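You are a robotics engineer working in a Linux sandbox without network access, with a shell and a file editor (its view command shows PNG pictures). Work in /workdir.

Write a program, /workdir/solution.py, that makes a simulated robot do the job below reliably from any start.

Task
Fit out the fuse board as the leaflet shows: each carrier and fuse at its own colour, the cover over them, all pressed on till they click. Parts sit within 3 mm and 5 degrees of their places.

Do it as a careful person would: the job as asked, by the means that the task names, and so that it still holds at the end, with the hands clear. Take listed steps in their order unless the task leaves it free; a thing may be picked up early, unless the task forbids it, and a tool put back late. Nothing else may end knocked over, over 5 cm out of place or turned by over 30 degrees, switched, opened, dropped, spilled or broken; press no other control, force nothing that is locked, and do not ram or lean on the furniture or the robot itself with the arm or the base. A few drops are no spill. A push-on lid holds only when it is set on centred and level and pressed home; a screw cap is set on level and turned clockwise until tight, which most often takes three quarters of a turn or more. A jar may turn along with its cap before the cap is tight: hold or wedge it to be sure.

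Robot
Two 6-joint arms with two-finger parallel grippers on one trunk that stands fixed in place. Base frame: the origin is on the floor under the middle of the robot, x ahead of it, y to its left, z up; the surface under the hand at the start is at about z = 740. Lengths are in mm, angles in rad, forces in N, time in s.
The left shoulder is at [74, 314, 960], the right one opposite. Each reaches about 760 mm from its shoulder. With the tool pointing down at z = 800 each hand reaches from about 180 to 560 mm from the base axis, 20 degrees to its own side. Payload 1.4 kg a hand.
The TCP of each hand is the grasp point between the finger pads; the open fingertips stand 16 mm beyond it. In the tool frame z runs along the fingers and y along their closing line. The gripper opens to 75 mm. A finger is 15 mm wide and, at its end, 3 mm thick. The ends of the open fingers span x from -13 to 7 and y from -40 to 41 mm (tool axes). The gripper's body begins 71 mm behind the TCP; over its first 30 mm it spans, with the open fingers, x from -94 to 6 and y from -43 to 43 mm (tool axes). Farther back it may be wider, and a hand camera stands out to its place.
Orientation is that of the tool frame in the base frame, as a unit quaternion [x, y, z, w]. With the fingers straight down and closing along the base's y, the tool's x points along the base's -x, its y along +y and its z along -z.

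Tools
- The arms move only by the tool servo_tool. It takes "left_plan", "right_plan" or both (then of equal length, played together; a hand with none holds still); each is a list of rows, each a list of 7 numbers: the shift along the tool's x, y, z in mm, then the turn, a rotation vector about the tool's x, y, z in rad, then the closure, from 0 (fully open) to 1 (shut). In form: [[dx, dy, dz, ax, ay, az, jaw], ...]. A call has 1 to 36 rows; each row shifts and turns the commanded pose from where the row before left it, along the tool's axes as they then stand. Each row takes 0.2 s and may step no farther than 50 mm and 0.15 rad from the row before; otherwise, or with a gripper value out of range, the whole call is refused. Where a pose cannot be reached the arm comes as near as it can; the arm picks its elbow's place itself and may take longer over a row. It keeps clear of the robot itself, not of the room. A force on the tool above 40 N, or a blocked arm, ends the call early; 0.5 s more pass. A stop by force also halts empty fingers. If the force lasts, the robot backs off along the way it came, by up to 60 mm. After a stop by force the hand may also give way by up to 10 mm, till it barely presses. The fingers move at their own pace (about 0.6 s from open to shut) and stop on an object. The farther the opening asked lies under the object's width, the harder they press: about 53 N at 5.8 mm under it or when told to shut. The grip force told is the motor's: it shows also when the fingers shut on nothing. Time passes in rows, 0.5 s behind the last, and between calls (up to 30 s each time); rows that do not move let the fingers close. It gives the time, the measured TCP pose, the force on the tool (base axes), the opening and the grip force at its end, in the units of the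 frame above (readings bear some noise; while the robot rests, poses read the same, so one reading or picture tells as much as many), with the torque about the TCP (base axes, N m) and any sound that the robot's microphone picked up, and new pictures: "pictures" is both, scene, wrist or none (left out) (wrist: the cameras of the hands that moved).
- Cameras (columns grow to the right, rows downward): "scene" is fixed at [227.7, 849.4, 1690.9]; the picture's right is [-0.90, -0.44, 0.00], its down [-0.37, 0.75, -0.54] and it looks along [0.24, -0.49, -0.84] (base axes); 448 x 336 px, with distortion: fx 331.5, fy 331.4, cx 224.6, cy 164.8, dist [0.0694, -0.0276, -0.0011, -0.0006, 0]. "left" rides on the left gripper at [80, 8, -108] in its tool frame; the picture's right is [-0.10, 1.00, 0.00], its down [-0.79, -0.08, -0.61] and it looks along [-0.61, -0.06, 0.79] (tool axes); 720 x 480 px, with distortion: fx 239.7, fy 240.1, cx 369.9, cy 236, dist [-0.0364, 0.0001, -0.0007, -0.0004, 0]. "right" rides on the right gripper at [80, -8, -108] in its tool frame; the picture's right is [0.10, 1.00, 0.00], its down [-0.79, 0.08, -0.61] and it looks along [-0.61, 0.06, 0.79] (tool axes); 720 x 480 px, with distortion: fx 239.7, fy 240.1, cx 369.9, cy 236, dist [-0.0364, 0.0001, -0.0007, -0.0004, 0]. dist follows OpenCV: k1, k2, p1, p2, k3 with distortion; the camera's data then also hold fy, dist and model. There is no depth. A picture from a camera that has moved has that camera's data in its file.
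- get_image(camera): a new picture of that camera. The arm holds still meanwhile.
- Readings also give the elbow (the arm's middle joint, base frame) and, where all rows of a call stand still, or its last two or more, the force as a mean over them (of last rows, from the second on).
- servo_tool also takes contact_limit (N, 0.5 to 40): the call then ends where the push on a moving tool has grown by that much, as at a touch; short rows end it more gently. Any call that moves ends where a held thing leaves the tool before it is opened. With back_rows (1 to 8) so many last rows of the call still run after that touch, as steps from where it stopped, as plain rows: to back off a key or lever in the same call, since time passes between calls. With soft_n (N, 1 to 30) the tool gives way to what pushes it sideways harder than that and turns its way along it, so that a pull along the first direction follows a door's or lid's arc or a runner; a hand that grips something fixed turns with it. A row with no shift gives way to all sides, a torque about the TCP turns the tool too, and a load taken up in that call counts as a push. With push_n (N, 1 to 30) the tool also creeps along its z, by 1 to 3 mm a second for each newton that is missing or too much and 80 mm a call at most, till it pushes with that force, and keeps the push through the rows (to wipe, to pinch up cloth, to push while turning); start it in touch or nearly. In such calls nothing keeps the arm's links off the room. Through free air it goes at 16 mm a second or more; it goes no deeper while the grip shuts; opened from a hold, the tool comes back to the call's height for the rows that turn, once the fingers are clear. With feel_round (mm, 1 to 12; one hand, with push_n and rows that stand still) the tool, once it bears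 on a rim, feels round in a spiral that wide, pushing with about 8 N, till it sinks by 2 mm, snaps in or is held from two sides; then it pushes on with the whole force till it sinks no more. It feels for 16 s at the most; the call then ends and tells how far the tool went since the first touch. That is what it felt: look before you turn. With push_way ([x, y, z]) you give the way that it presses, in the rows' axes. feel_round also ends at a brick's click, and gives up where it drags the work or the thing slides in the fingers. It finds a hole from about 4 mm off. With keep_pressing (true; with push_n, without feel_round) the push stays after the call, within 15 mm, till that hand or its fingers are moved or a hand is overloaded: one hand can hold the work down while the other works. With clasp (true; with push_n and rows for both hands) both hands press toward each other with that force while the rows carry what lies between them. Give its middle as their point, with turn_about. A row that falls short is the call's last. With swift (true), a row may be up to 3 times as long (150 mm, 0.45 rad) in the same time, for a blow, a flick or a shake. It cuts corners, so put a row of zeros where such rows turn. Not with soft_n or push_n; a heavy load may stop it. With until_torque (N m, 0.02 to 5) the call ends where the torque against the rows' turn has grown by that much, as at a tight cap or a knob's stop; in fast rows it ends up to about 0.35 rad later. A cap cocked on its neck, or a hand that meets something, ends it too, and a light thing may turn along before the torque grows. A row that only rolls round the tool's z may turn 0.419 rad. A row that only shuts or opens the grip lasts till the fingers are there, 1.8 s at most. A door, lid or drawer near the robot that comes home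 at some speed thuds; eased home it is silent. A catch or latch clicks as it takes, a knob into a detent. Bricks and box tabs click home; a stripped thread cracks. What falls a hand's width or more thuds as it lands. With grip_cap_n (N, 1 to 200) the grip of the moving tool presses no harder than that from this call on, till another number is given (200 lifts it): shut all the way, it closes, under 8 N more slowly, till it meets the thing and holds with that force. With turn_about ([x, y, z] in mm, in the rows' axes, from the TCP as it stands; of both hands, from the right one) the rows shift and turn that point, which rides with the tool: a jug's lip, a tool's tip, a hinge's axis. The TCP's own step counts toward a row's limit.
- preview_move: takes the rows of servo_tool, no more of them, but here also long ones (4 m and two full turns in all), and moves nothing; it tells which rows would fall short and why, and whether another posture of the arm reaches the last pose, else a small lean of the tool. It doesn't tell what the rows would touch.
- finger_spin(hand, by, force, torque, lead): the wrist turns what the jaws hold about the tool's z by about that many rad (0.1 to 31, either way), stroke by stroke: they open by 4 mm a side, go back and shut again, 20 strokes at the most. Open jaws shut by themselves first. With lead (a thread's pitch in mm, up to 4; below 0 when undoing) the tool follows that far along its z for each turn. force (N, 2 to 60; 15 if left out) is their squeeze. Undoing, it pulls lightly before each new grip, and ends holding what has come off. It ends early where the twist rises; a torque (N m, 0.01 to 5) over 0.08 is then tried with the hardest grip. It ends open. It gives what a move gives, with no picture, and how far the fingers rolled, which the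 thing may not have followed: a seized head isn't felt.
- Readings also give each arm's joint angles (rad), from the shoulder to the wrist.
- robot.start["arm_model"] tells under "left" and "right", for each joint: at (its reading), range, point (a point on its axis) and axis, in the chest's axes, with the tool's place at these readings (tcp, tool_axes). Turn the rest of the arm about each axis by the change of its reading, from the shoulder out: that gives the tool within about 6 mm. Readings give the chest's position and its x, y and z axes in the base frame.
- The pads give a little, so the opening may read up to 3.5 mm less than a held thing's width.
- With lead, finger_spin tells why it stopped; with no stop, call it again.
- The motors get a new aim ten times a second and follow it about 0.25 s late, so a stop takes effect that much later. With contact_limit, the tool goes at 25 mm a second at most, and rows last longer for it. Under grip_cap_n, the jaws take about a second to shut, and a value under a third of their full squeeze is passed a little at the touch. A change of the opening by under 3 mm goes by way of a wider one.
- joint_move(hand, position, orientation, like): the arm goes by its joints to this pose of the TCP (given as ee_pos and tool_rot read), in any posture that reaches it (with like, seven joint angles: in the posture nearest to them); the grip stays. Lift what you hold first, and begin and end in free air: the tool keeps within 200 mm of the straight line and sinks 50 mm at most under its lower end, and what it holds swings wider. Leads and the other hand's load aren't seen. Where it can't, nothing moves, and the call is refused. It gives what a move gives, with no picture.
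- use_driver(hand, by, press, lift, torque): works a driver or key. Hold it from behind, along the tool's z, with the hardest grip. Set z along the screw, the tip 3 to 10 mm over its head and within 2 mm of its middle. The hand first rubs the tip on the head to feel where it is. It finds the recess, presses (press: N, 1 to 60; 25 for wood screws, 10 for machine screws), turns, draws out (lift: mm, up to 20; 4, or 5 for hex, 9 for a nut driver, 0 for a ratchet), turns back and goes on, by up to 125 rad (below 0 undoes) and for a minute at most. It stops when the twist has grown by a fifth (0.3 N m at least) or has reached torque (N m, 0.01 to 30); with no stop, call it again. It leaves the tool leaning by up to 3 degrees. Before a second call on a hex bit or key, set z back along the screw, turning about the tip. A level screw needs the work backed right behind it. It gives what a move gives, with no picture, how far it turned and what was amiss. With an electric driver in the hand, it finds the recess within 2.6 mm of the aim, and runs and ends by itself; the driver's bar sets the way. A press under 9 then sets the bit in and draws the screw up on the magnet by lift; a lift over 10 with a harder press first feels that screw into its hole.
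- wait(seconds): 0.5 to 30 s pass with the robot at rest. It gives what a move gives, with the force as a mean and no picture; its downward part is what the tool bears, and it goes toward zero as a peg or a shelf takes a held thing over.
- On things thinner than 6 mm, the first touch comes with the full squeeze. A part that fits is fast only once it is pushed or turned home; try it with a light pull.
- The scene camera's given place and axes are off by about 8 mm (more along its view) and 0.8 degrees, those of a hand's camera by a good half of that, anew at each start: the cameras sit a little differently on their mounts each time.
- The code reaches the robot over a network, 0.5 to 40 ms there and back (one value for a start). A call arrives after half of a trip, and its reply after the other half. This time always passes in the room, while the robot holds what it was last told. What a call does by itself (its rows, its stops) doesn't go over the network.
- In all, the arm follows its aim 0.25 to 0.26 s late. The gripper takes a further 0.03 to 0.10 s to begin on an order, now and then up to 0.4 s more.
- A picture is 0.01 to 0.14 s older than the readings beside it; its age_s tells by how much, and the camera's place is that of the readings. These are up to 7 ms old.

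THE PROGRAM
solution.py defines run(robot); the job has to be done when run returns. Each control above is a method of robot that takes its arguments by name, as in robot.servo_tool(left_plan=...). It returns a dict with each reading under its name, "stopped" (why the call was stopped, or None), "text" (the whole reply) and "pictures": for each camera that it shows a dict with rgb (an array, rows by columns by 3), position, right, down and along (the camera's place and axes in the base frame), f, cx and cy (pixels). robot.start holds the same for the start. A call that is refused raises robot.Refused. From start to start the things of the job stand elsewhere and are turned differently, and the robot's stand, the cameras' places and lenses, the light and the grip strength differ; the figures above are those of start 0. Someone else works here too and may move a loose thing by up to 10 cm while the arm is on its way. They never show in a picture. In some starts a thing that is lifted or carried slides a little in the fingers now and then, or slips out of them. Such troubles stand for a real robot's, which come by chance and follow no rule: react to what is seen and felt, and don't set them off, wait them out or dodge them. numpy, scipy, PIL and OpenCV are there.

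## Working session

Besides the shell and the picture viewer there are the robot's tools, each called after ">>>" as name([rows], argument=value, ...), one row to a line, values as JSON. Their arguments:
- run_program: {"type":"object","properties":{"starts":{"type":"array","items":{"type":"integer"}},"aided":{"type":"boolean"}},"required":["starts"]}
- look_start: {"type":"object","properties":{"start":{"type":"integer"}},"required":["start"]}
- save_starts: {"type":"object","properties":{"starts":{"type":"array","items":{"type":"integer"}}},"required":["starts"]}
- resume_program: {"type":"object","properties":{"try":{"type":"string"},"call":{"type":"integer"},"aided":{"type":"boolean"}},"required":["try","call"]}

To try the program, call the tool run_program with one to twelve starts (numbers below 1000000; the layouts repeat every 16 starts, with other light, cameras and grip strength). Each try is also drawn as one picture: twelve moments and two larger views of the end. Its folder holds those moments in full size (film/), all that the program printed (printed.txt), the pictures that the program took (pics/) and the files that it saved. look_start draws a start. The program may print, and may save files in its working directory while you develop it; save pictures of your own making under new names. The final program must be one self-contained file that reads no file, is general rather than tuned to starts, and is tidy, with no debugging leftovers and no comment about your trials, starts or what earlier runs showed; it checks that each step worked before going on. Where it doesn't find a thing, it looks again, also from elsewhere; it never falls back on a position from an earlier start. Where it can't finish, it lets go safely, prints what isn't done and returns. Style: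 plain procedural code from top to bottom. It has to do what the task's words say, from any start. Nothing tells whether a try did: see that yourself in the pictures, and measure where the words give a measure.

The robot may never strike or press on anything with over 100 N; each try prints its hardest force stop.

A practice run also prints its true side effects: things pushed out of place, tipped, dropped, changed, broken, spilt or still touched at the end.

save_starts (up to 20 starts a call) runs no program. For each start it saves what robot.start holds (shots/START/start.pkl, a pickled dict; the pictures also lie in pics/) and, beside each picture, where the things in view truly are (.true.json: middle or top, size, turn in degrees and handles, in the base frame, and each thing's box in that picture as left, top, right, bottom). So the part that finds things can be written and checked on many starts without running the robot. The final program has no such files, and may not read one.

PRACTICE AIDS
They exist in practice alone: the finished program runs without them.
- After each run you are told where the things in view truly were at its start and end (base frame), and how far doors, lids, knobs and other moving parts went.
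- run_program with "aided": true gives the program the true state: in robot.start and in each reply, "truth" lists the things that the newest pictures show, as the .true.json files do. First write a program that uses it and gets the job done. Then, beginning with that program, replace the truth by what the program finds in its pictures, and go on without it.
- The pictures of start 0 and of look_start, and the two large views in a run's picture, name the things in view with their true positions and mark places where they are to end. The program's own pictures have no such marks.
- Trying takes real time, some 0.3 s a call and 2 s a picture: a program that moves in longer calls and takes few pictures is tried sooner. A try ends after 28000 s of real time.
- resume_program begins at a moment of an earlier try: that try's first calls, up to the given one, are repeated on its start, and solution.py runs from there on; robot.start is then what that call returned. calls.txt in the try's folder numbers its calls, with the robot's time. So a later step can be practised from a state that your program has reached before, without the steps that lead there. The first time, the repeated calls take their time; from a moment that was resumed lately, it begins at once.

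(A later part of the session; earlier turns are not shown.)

View /workdir/v/a.png

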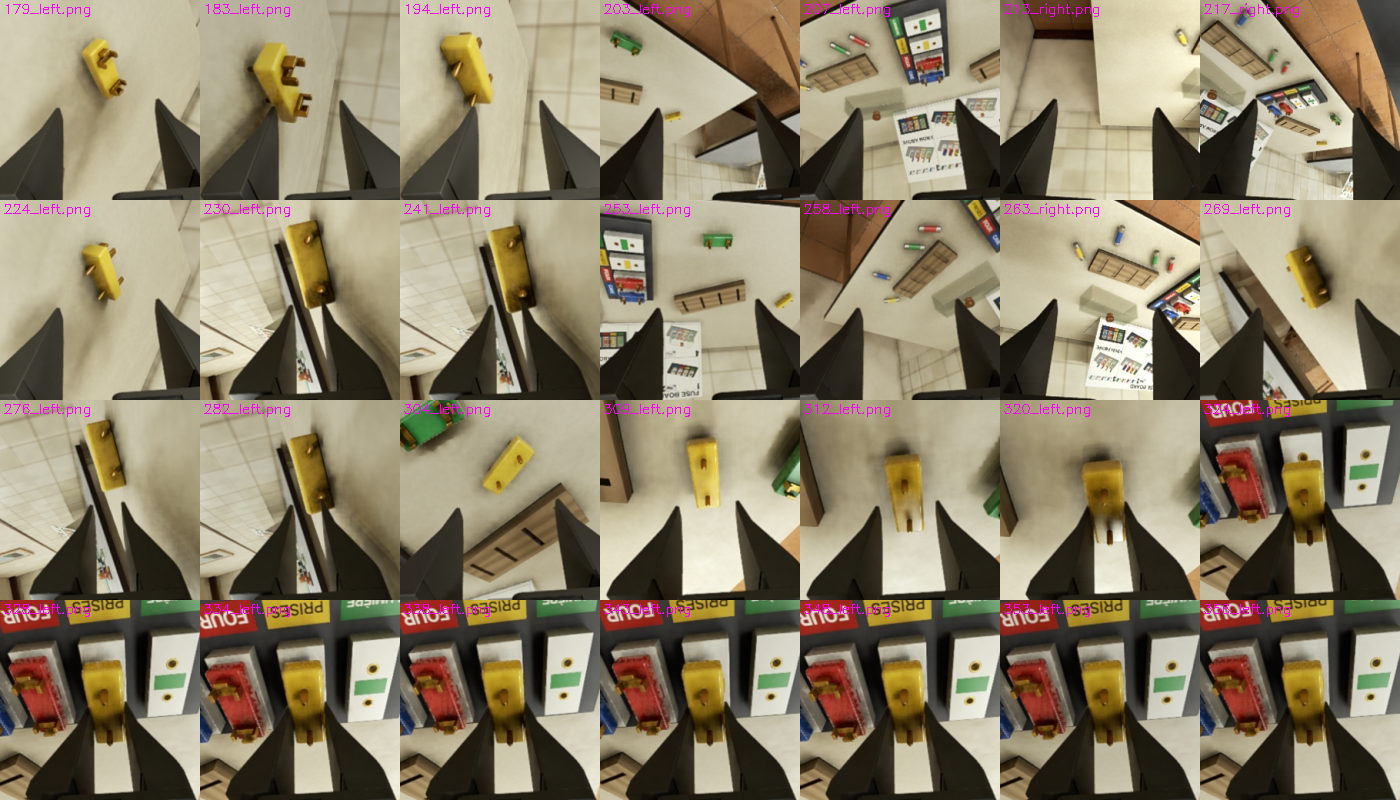

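```bash
cd /workdir && ls && diff solution.py src/final_v2.py && echo same && wc -l p/*.py && cat build.py
```

```text
V.pkl
V2.pkl
boards.pkl
boards2.pkl
brief.py
build.py
cal
chk.py
dev.py
dev.txt
e1.py
e10.py
e11.py
e12.py
e13.py
e14.py
e15.py
e16.py
e17.py
e18.py
e19.py
e2.py
e20.py
e21.py
e22.py
e23.py
e24.py
e25.py
e26.py
e27.py
e28.py
e29.py
e3.py
e30.py
e31.py
e32.py
e33.py
e4.py
e5.py
e6.py
e7.py
e8.py
e9.py
ed.py
fing.pkl
lay.py
layouts.pkl
lm.py
mont.py
p
pics
runs
seg.sh
shots
show.sh
sight.pkl
solution.py
src
start0
t1.py
t10.py
t11.py
t12.py
t13.py
t14.py
t15.py
t2.py
t20.py
t21.py
t22.py
t23.py
t24.py
t25.py
t26.py
t27.py
t28.py
t29.py
t3.py
t30.py
t31.py
t32.py
t33.py
t34.py
t35.py
t36.py
t37.py
t38.py
t39.py
t4.py
t40.py
t41.py
t42.py
t43.py
t44.py
t45.py
t46.py
t47.py
t48.py
t49.py
t5.py
t50.py
t51.py
t52.py
t53.py
t54.py
t55.py
t56.py
t57.py
t58.py
t59.py
t6.py
t60.py
t61.py
t62.py
t63.py
t64.py
t65.py
t66.py
t67.py
t68.py
t69.py
t7.py
t70.py
t71.py
t72.py
t73.py
t74.py
t75.py
t76.py
t77.py
t78.py
t79.py
t8.py
t80.py
t81.py
t82.py
t83.py
t84.py
t85.py
t86.py
t87.py
t88.py
t9.py
v
worlds.pkl
same
   26 p/01_head.py
   87 p/02_geom.py
   94 p/03_kin.py
  125 p/04_move.py
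  171 p/05_cam.py
  118 p/06_board.py
  195 p/07_parts.py
  167 p/08_scene.py
  196 p/09_plan.py
  154 p/10_look.py
  377 p/11_act.py
  102 p/12_run.py
 1812 total
import sys,glob,re,base64,zlib
o=dict(a.split('=') for a in sys.argv[1:] if '=' in a)
s=''.join(open(f).read() for f in sorted(glob.glob('/workdir/p/*.py')))
if 'final' in sys.argv:
    s=''.join(l.replace('#F ','') for l in s.splitlines(True) if not l.rstrip().endswith('#D'))
    s=re.sub(r'\n+(# -{20})',r'\n\n\n\1',s)
else:
    s+=open('/workdir/src/debug.py').read()+'\nMAX_PARTS=%s; MAX_TROUBLE=%s; RESUME=None; ONLY=%r; MAX_CALLS=%s\n'%(o.get('parts',99),o.get('trouble',6),o.get('only'),o.get('calls',900))
    if 'ck' in o: s+='RESUME=%r; RESUME_CALL=%s\n'%(base64.b64encode(zlib.compress(open(o['ck'],'rb').read())),re.findall(r'ck(\d+)',o['ck'])[0])
    if 'at' in o:
        import pickle
        r,c=o['at'].split(':'); v=[v for v in pickle.load(open('/workdir/runs/%s/views.pkl'%r,'rb')) if v.call==int(c)][0]
        s+='RESUME=%r; RESUME_CALL=%s\n'%(base64.b64encode(zlib.compress(pickle.dumps(v.world))),c)
    if 'exp' in o: s+=open(o['exp']).read()
open('/workdir/solution.py','w').write(s); compile(s,'solution.py','exec'); print(len(s.splitlines()),'lines')
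```

```bash
cd /workdir && cat p/01_head.py p/02_geom.py p/03_kin.py p/04_move.py p/05_cam.py
```

```text
"""Fit out the fuse board: four carriers, then four fuses, then the cover.

Lengths are in mm and angles in rad. Poses are 4 x 4 matrices in a frame that is the robot's base
frame raised to the table top. The readings of the arms are a few degrees off, so both arms are
first calibrated on the board; every grasp and every insertion is then guided by the hand cameras.
"""
import itertools
from types import SimpleNamespace

import cv2
import numpy as np
from scipy.linalg import block_diag
from scipy.optimize import least_squares
from scipy.spatial import ConvexHull
from scipy.spatial.transform import Rotation

X, Y, Z = np.eye(3)
CORNERS = np.array(list(itertools.product((-1.0, 1.0), repeat=3)))
TABLE_HEIGHT = 740.0
COLOURS = ("green", "yellow", "red", "blue")


class Trouble(Exception):
    """A step did not work out."""


# ---------------------------------------------------------------- poses

def pose(shift=(0, 0, 0), turn=(0, 0, 0)):
    """Pose from a shift and a rotation vector; both may be stacked."""
    shift, turn = np.broadcast_arrays(np.asarray(shift, float), np.asarray(turn, float))
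    T = np.zeros(shift.shape[:-1] + (4, 4))
    T[..., :3, :3] = Rotation.from_rotvec(turn.reshape(-1, 3).copy()).as_matrix().reshape(T[..., :3, :3].shape)
    T[..., :3, 3] = shift
    T[..., 3, 3] = 1
    return T


def as_vector(T):
    """Shift and rotation vector of a pose."""
    turn = Rotation.from_matrix(T[..., :3, :3].reshape(-1, 3, 3)).as_rotvec()
    return np.concatenate([T[..., :3, 3], turn.reshape(T.shape[:-2] + (3,))], -1)


def inverse(T):
    U = T.copy()
    U[..., :3, :3] = np.swapaxes(T[..., :3, :3], -1, -2)
    U[..., :3, 3:] = -U[..., :3, :3] @ T[..., :3, 3:]
    return U


def apply(T, points):
    """Rows of points carried by a pose, or by each of a stack of poses."""
    return np.asarray(points, float) @ np.swapaxes(T[..., :3, :3], -1, -2) + T[..., None, :3, 3]


def between(A, B, share):
    """The poses at the given shares of the straight way from A to B."""
    step = np.multiply.outer(share, as_vector(inverse(A) @ B))
    return A @ pose(step[..., :3], step[..., 3:])


def raised(T, height):
    return pose(np.multiply.outer(height, Z)) @ T


def backed(T, way, shut=False):
    """A tool pose drawn back as steeply upward as it can go, which for open fingers is in the plane of their pads."""
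    return T @ pose(unit(T[..., 2, :3] * [1, shut, 1]) * way)


def levelled(T, height):
    return pose([*T[:2, 3], height], Z * np.arctan2(T[1, 0], T[0, 0]))


def length(vectors):
    return np.linalg.norm(vectors, axis=-1)


def unit(vectors):
    return vectors / np.maximum(length(vectors), 1e-9)[..., None]


def grid(xs, ys, height, spacing):
    x, y = np.meshgrid(np.arange(*xs, spacing), np.arange(*ys, spacing))
    return np.stack([x, y, np.full(x.shape, height)], -1).astype(float)


def box(T, low, high):
    """A box, given by two corners in the frame T, as (pose of its middle, half sizes)."""
    return T @ pose(np.add(low, high) / 2), np.subtract(high, low) / 2


def distance(points, boxes):
    """Distance of points from the nearest box; negative inside."""
    nearest = np.full(points.shape[:-1], 1e3)
    for T, half in boxes:
        beyond = abs((points - T[:3, 3]) @ T[:3, :3]) - half
        nearest = np.minimum(nearest, length(np.maximum(beyond, 0)) + np.minimum(beyond.max(-1), 0))
    return nearest


def behind(points, eye, boxes):
    """Which points the boxes hide from the eye."""
    hidden = np.zeros(len(points), bool)
    for T, half in boxes:
        start = apply(inverse(T), points)
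        way = apply(inverse(T), [eye]) - start + 1e-9
        near, far = np.sort([(-half - start) / way, (half - start) / way], axis=0)
        hidden |= (far.min(1) > np.maximum(near.max(1), 0)) & (near.max(1) < 1)
    return hidden


# ---------------------------------------------------------------- arm model

SHOULDER = np.array([60.0, 300.0, 0.0])          # of the left arm, from the chest
LINKS = np.array([(0, 0, 0), (20, 0, 0), (0, 0, 264), (-60, 0, 245), (0, 0, 73.9), (0, 0, 0), (44, 0, 166.4)])
AXES = np.array([Z, Y, Y, Y, X, Z])
LOWEST = np.array([-1.5, -0.9, 0.27, -1.5, -1.5, -2.02])
HIGHEST = np.array([1.5, 2.02, 2.9, 1.5, 1.5, 2.02])
STRETCHED = 0.77                                   # with the elbow straighter than this, fine steps go astray
DROOP = np.array([0, 2, 1.5, 10, 0, 0]) * 1e-5     # unread give of the joints, rad per mm of lever


def forward(q):
    """Tool pose relative to the shoulder."""
    T = np.eye(4)
    for i in range(6):
        T = T @ pose(LINKS[i], np.multiply.outer(q[..., i], AXES[i]))
    return T @ pose(LINKS[6])


def backward(T):
    """Elbow-up joints for tool poses relative to the shoulder; NaN beyond the arm's length."""
    wrist = T[..., :3, 3] - T[..., :3, :3] @ LINKS[6]
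    swing = np.arctan2(wrist[..., 1], wrist[..., 0])
    outward = np.cos(swing) * T[..., 0, 2] + np.sin(swing) * T[..., 1, 2]
    across = np.cos(swing)[..., None] * T[..., 1, :3] - np.sin(swing)[..., None] * T[..., 0, :3]
    pitch = np.arctan2(outward, T[..., 2, 2]) % (2 * np.pi)
    out = length(wrist[..., :2]) - LINKS[1, 0] - LINKS[4, 2] * np.sin(pitch)
    up = wrist[..., 2] - LINKS[4, 2] * np.cos(pitch)
    upper, fore = length(LINKS[2:4])
    with np.errstate(invalid="ignore"):
        bend = np.arccos((out ** 2 + up ** 2 - upper ** 2 - fore ** 2) / (2 * upper * fore))
    shoulder = np.arctan2(out, up) - np.arctan2(fore * np.sin(bend), upper + fore * np.cos(bend))
    elbow = bend - np.arctan2(LINKS[3, 0], LINKS[3, 2])
    return np.stack([swing, shoulder, elbow, pitch - shoulder - elbow, -np.arcsin(np.clip(across[..., 2], -1, 1)),
                     np.arctan2(across[..., 0], across[..., 1])], -1)


def levers(q):
    """How far out the weight lies that each joint bears."""
    out = np.sin(np.cumsum(q[..., 1:4], -1) - [0, 0.24, 0]) * [528, 252, 110]
    return out @ np.tril(np.ones((3, 3))) @ np.eye(6)[1:4]


def tool_at(arm, q):
    """Where the tool truly is at these joint readings."""
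    return arm.base @ forward(q + arm.zero + DROOP * levers(q))


def joints_for(arm, T):
    """The joint readings at which the tool truly is at T."""
    q = backward(inverse(arm.base) @ T) - arm.zero
    return q - DROOP * levers(q)


def slack(q):
    """How far the joints are from their nearest stop; negative where out of reach."""
    return np.nan_to_num(np.minimum(q - LOWEST, HIGHEST - q).min(-1), nan=-1.0)


def jacobian(arm, q, point):
    """Shift of a point that rides with the tool, and turn of the tool, for each joint."""
    T, columns = arm.base, []
    for link, axis, angle in zip(LINKS, AXES, q + arm.zero):
        T = T @ pose(link, axis * angle)
        columns.append(np.r_[np.cross(T[:3, :3] @ axis, point - T[:3, 3]), T[:3, :3] @ axis])
    return np.array(columns).T


def read_pose(arm):
    turn = Rotation.from_quat(arm.reply[arm.name + "_tool_rot"]).as_rotvec()
    return pose(arm.reply[arm.name + "_ee_pos"] - arm.shoulder, turn)


def take_readings(arm, reply):
    """Store a reply; the coarse joint readings are refined with the finer TCP reading."""
    arm.reply, arm.gap = reply, reply[arm.name + "_finger_gap"]
    arm.clicks += any(sound in str(reply.get("heard")) for sound in ("snap", "click"))
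    j = reply[arm.name + "_joint angles"]
    q = np.array([j[0], j[1], j[3], j[4], j[5] - np.pi / 2, j[6]]) * [-arm.side, 1, 1, 1, -arm.side, -arm.side]
    places = forward(q + np.vstack([np.zeros(6), np.eye(6) * 1e-4]))[:, :3, 3]
    rates = (places[1:] - places[0]) / 1e-4
    arm.q = q + rates @ np.linalg.solve(rates.T @ rates + 1e3 * np.eye(3), read_pose(arm)[:3, 3] - places[0])


def new_arm(robot, name, side):
    arm = SimpleNamespace(robot=robot, name=name, side=side, zero=np.zeros(6), mount=None, jaw=0.0, clicks=0,
                          balance=np.ones(3, np.float32), load=None, adrift=False, parked=False)
    arm.shoulder = np.round(robot.start["chest position"]) + SHOULDER * [1, side, 1]
    arm.base = pose(arm.shoulder - TABLE_HEIGHT * Z)
    take_readings(arm, robot.start)
    arm.command, arm.aim, arm.stickiness = read_pose(arm), arm.q, np.zeros((2, 6))
    return arm



# ---------------------------------------------------------------- driving the soft joints

FRICTION = np.array([9, 4, 4, 12, 14, 14]) * 1e-3         # lead of the command at which an unloaded joint slips
FRICTION_RISE = np.array([0, 4.1, 4, 9, 0, 0]) * 1e-5     # and what each mm of lever adds to it
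SAG = np.array([0, -5, -3, 0, 0, 0]) * 1e-3               # lead that makes up for uncompensated weight
STIFFNESS = np.array([80, 80, 80, 10, 10, 10]) * 1e3      # N mm / rad
WEIGHT = {"carrier": 0.4, "fuse": 0.15, "cover": 2.0}     # N


def lifting(arm, q, point):
    """The lead of the command that lifts a point of the tool with one newton."""
    return jacobian(arm, q, apply(tool_at(arm, q), [point])[0])[2] / STIFFNESS


def regain_command(arm):
    """After the robot has changed the commanded pose by itself, set that to the pose which it reads."""
    position, orientation, like = (list(arm.reply[arm.name + key]) for key in ("_ee_pos", "_tool_rot", "_joint angles"))
    try:
        reply = arm.robot.joint_move(hand=arm.name, position=position, orientation=orientation, like=like)
        arm.command, arm.aim, arm.adrift = read_pose(arm), arm.q, False
        take_readings(arm, reply)
    except arm.robot.Refused:
        arm.adrift = True
    if arm.adrift: dbg('ADRIFT')  #D


def play(arm, commands, gap=None, picture=False):
    """Lead the command through these joint values, a row each, bearing the load. False if the robot stopped early."""
    if gap is not None:
        arm.jaw = float(np.clip(1 - gap / 75, 0, 1))
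    rows, arm.aim = [], commands[-1]
    lift, point = (WEIGHT[arm.load.kind], arm.grip[:3, 3]) if arm.load else (0, PAD)
    for T in forward(np.array(commands) + SAG + lift * lifting(arm, arm.aim, point)):
        parts = 2
        while parts > 1:
            step = as_vector(inverse(arm.command) @ T)
            parts = np.ceil(max(length(step[:3]) / 49, length(step[3:]) / 0.147, 1))
            row = np.r_[np.round(step[:3] / parts, 1), np.round(step[3:] / parts, 3), arm.jaw]
            arm.command = arm.command @ pose(row[:3], row[3:6])
            rows.append(row.tolist())
    while rows:
        plan, rows = rows[:36], rows[36:]
        reply = arm.robot.servo_tool(**{arm.name + "_plan": plan}, pictures="wrist" if picture and not rows else "none")
        take_readings(arm, reply)
        arm.adrift |= bool(reply["stopped"]) or "out of reach" in reply["text"]
        if "out of reach" in reply["text"]: note('short',arm)  #D
        if reply["stopped"]:
            arm.command, arm.aim, rows = read_pose(arm), arm.q, []
    if arm.adrift and not picture:
        regain_command(arm)
    return not reply["stopped"]


def lead(arm, q, step):
    """How far the command has to be ahead of each joint for it to move this way."""
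    return np.sign(step) * (FRICTION + FRICTION_RISE * abs(levers(q)) + np.where(step > 0, *arm.stickiness))


def follow(arm, path, **options):
    """Move along joint values, with the command ahead by just the friction."""
    steps = np.diff(np.vstack([arm.q, path]), axis=0)
    leads = lead(arm, path, steps) * np.clip(abs(steps) * len(path) / 0.004, 0, 1)
    ahead = path + leads
    return play(arm, [arm.q + 0.8 * leads[0], *ahead, ahead[-1], path[-1] + 0.5 * leads[-1]], **options)


def glide(arm, T, pace=8.0, **options):
    """Move the tool straight to T at so many mm a row."""
    now = tool_at(arm, arm.q)
    step = as_vector(inverse(now) @ T)
    count = int(max(length(step[:3]), length(step[3:]) * 200) / pace) + 2
    path = joints_for(arm, between(now, T, np.arange(1, count + 1) / count))
    if slack(path[-1]) < -0.02:
        raise Trouble("a pose is out of reach")
    # A nearly straight elbow has to turn far for each mm, and would swing on beyond its aim if it were hurried.
    path = np.vstack([arm.q, path[slack(path) >= -0.02]])
    counts = 1 + np.int32(abs(np.diff(np.minimum(path[:, 2], STRETCHED))) / 0.012)
    return follow(arm, np.vstack([np.linspace(*ends, n + 1)[1:] for *ends, n in zip(path, path[1:], counts)]), **options)


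def nudge(arm, step, **options):
    """A short pulse beyond the friction: steps finer than those of a joint that sticks and slips."""
    before = arm.q
    pulse = before + lead(arm, before, step) + 1.2 * step
    play(arm, [pulse, pulse, before + step], **options)
    dbg('      nudge',step*1000,(arm.q-before)*1000,lead(arm,before,step)*1000)  #D
    missing = np.clip((step - (arm.q - before)) * np.sign(step), -0.003, 0.003)
    arm.stickiness = np.clip(arm.stickiness + 0.5 * missing * [step > 0, step < 0], -0.008, 0.008)


def settle(arm, T, point, tolerance, span=30, height=None, rounds=6):
    """Nudge until a point of the tool is within tolerance of where it is at T, with little twist.

    height is the weight of a miss in height; left out, the tool may stay somewhat too high but hardly too low.
    """
    for _ in range(rounds):
        now = tool_at(arm, arm.q)
        place = apply(now, [point])[0]
        miss, rates = np.r_[apply(T, [point])[0] - place, as_vector(T @ inverse(now))[3:]], jacobian(arm, arm.q, place)
        weights = np.diag([1, 1, height or (0.28 if miss[2] > 0 else 0.14), span / 2, span / 2, span])
        weights[:2, 2] = -rates[:2, 1] / rates[2, 1]
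        miss, rates = weights @ miss, weights @ rates
        if length(miss) < tolerance or arm.q[2] < STRETCHED:
            return True
        choices = []
        for used in itertools.product((0, 1), repeat=6):
            step = np.linalg.lstsq(rates * used, miss, rcond=None)[0] * used
            scatter = (np.array([1.5, 2.5, 2.5, 1.2, 1.2, 1.5]) / 1000 + 0.15 * abs(step)) * used
            choices.append((np.square(miss - rates @ step).sum() + np.square(rates * scatter).sum(), step))
        nudge(arm, min(choices[1:], key=lambda choice: choice[0])[1])
    if rounds > 4 and length(miss) > 2 * tolerance:
        dbg('   REGAIN',miss)  #D
        regain_command(arm)
        arm.stickiness /= 2
    return False


def push(arm, point, force):
    """Press down at a point of the tool for a moment, by asking each joint for its share of the torque."""
    step = -force * lifting(arm, arm.q, point)
    shares = (0.2, 0.4, 0.6, 0.8, 1, 1, 1, 1, 1, 0.7, 0.4, 0.1)
    play(arm, arm.q + np.outer(shares, step) + lead(arm, arm.q, step) * [0, 1, 0, 0, 0, 0])
    if force>10: note('push %d'%force,arm)  #D

# ---------------------------------------------------------------- pictures

# Outline of the finger on the +y side as the hand camera sees it, with y counted from its pad.
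FINGER_OUTLINE = np.array([(-58, 0.8, -60), (-42, 0.7, -35), (-19.3, 0.5, 0), (-5.3, 0.5, 16), (5.4, 0.5, 16), (5.4, 2, 16),
                           (7.2, 6.8, -13), (7.6, 24, -54), (7.6, 24, -64)])
PALM_OUTLINE = np.array([(9, -62, -62), (9, 62, -62), (-10, 42, -125), (-10, -42, -125)])


def new_view(arm, picture):
    """A hand camera's picture with the state of the arm and the camera's calibrated pose."""
    if arm.mount is None:
        turn = Rotation.from_matrix(np.c_[picture["right"], picture["down"], picture["along"]]).as_rotvec()
        arm.mount = inverse(forward(arm.q)) @ pose(picture["position"] - arm.shoulder, turn)
    return SimpleNamespace(rgb=picture["rgb"] * arm.balance, focal=np.array([picture["f"], picture["fy"]]),
                           centre=np.array([picture["cx"], picture["cy"]]), lens=np.array(picture["dist"], float),
                           arm=arm, q=arm.q, gap=arm.gap, camera=tool_at(arm, arm.q) @ arm.mount, clear=None)


def project(view, points):
    """Pixels of points; those outside the lens's field land far off the picture."""
    local = (np.asarray(points, float) - view.camera[:3, 3]) @ view.camera[:3, :3]
    depth = np.maximum(local[..., 2], length(local[..., :2]) / 2.8 + 1e-6)
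    x, y = local[..., 0] / depth, local[..., 1] / depth
    k1, k2, p1, p2, k3 = view.lens
    r = x * x + y * y
    gain = 1 + r * (k1 + r * (k2 + r * k3))
    return view.centre + view.focal * np.stack([x * gain + 2 * p1 * x * y + p2 * (r + 2 * x * x),
                                                y * gain + 2 * p2 * x * y + p1 * (r + 2 * y * y)], -1)


def rays(view, pixels):
    ideal = (np.reshape(pixels, (-1, 1, 2)) - view.centre) / view.focal
    flat = cv2.undistortPointsIter(ideal, np.eye(3), view.lens, None, None, (3, 20, 1e-6))[:, 0]
    return unit(np.c_[flat, np.ones(len(flat))] @ view.camera[:3, :3].T)


def on_level(view, pixels, height):
    """Where the rays of these pixels come down to a height."""
    eye, ways = view.camera[:3, 3], rays(view, pixels)
    return eye + ways * ((height - eye[2]) / np.minimum(ways[:, 2:], -1e-3))


def sample(image, pixels):
    """Values of an image between its pixels; zero outside it."""
    flat = np.float32(pixels).reshape(-1, 2)
    rows = np.resize(flat, (len(flat) // 256 + 1, 256, 2))
    values = cv2.remap(np.asarray(image, np.float32), rows, None, cv2.INTER_LINEAR)
    return values.reshape((-1,) + image.shape[2:])[:len(flat)].reshape(np.shape(pixels)[:-1] + image.shape[2:])


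def finger_outlines(gap):
    return [(FINGER_OUTLINE + Y * gap / 2) * [1, side, 1] for side in (-1, 1)]


def clear_mask(view):
    """The pixels that show neither the gripper nor the picture's rim."""
    if view.clear is None:
        view.clear = np.zeros(view.rgb.shape[:2], np.uint8)
        view.clear[4:-4, 4:-4] = 1
        for outline in finger_outlines(view.gap) + [PALM_OUTLINE]:
            pixels = [np.int32(np.round(project(view, apply(view.camera @ inverse(view.arm.mount), outline))))]
            cv2.polylines(cv2.fillPoly(view.clear, pixels, 0), pixels, True, 0, 5)
    return view.clear


def in_sight(view, points, boxes=()):
    return (sample(clear_mask(view), project(view, points)) > 0.99) & ~behind(points, view.camera[:3, 3], boxes)


def along_lines(starts, ends, spacing, margin):
    """Points along straight edges, a margin short of their ends, and the edges' directions."""
    points, ways = [], []
    for start, end in zip(np.asarray(starts, float), np.asarray(ends, float)):
        span, way = length(end - start), unit(end - start)
        steps = np.linspace(margin, span - margin, int(span / spacing) + 2)
        points.append(start + steps[:, None] * way)
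        ways.append(np.tile(way, (len(steps), 1)))
    return np.vstack(points), np.vstack(ways)


def any_edge(profiles):
    return length(np.gradient(profiles, axis=1))


def find_edges(view, points, ways, reach, strength):
    """Search across projected edges: the normals, the offset of the best edge and its strength."""
    pixels = project(view, points)
    normals = unit(project(view, points + ways) - pixels)[:, ::-1] * [1, -1]
    steps = np.arange(-reach - 1, reach + 1.01, 0.5)
    profiles = sample(view.rgb, pixels[:, None] + steps[:, None] * normals[:, None])
    response = strength(cv2.GaussianBlur(profiles, (5, 1), 1.0))
    best = (response * (1 - 0.5 * (steps / reach) ** 2))[:, 2:-2].argmax(1) + 2
    before, peak, after = (response[np.arange(len(best)), best + i] for i in (-1, 0, 1))
    fine = 0.5 * (before - after) / np.minimum(before - 2 * peak + after, -1e-6)
    return normals, steps[best] + 0.5 * np.clip(fine, -1, 1), peak * (abs(fine) < 1)


def doubt(shift, turn):
    """Covariance of a pose from its spread along and about its own axes."""
    return np.diag(np.r_[np.ones(3) * shift, np.ones(3) * turn] ** 2)


def fit_edges(view, prior, spread, outline, reaches, strength=any_edge, faintest=3.0, bleed=0.01):
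    """Fit a pose, from a prior and its covariance, so that the outline lies on the picture's edges.

    outline(T) gives edge points and their directions in the thing's frame; the whole outline may
    seem wider or narrower by about bleed pixels. The result holds the pose, its covariance, and the
    number and share of the points that lie on an edge.
    """
    T, stiffness = prior, np.linalg.inv(block_diag(spread, bleed ** 2))
    for reach in reaches:
        local, ways = outline(T)
        if len(local) < 6:
            return SimpleNamespace(pose=prior, spread=spread, hits=0, share=0.0)
        points = apply(T, local)
        normals, offsets, peaks = find_edges(view, points, ways @ T[:3, :3].T, reach, strength)
        moved = project(view, points[:, None] + T[:3, :3].T * 0.01) - project(view, points)[:, None]
        slopes = (moved * normals[:, None]).sum(2) * 100
        rates = np.c_[slopes, np.cross(local, slopes), np.ones(len(local))]
        step, away = np.zeros(7), np.r_[as_vector(inverse(prior) @ T), 0]
        for scale in np.array([1, 0.6, 0.4, 0.25, 0.2, 0.2]) * reach:
            weights = (peaks > faintest) / (1 + ((offsets - rates @ step) / scale) ** 2) / (1.3 + scale ** 2)
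            information = (rates.T * weights) @ rates + stiffness
            step = np.linalg.solve(information, (rates.T * weights) @ offsets - stiffness @ away)
        T = T @ pose(step[:3], step[3:6])
    hits = ((peaks > faintest) & (abs(offsets - rates @ step) < np.maximum(0.7, 0.65 * length(slopes)))).sum()
    return SimpleNamespace(pose=T, spread=np.linalg.inv(information)[:6, :6], hits=hits, share=hits / len(local))


def calibrate_camera(arm, views):
    """Find how the camera sits on the hand from the open, dark fingers, and make the table look grey."""
    shadow = SimpleNamespace(**vars(views[0]))
    brightest = np.max([view.rgb.max(2) / np.median(view.rgb.max(2)) for view in views], 0)
    shadow.rgb, shadow.camera = np.dstack([np.minimum(brightest, 1.05) * 200] * 3), arm.mount
    left, right = finger_outlines(shadow.gap)
    edges = along_lines([*left[2:], *right[1:-1]], [*left[1:-1], *right[2:]], 5, 0.5)
    fit = fit_edges(shadow, np.eye(4), doubt(5, 0.006), lambda T: edges, (40, 25, 12, 6, 3, 2),
                    lambda profiles: np.gradient(profiles[..., 0], axis=1))
    arm.mount = arm.finger_mount = inverse(fit.pose) @ arm.mount if fit.share > 0.4 else arm.mount
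    table, shown = grid((300, 620), (-300, 700), 0, 20).reshape(-1, 3), []
    for view in views:
        view.camera = tool_at(arm, view.q) @ arm.mount
        shown.extend(sample(view.rgb, project(view, table))[in_sight(view, table)])
    arm.balance = np.float32(TABLE_GREY / np.percentile(shown, 60, axis=0))
    for view in views:
        view.rgb *= arm.balance


# ---------------------------------------------------------------- colours

TABLE_GREY = 170.0
# Hue and its tolerance in degrees, and the least saturation, once the table has been made grey.
TINTS = {"green": (130, 35, 0.3), "yellow": (52, 10, 0.42), "red": (358, 13, 0.45), "blue": (222, 20, 0.44),
         "brown": (24, 12, 0.43), "brass": (36, 11, 0.5), "wood": (20, 22, 0.12)}


def has_tint(rgb, colour, shade=False, glare=False, faded=0.0):
    """Which pixels have a colour. In the shade it may be darker and off in hue; under glare or faded, paler."""
    hue, tolerance, least = np.array(TINTS[colour]) * [1, 1 + faded / 2, 1 - faded / 2]
    h, s, v = cv2.split(cv2.cvtColor(rgb / TABLE_GREY, cv2.COLOR_RGB2HSV))
    rich = (s > least) & (s * v > least / (9 if shade else 4)) | glare & (s * v > 0.3) & (v > 1)
    return rich & (abs((h - hue + 180) % 360 - 180) < tolerance + shade * np.interp(s, (0.6, 0.75), (0, 12)))


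def patches(view, colour):
    """Middles and areas of the patches of one colour."""
    mask = cv2.morphologyEx(has_tint(view.rgb, colour) * clear_mask(view), cv2.MORPH_CLOSE, np.ones((5, 5)))
    _, _, stats, middles = cv2.connectedComponentsWithStats(mask)
    big = 1 + np.flatnonzero(stats[1:, cv2.CC_STAT_AREA] >= 6)
    return middles[big], stats[big, cv2.CC_STAT_AREA]
```

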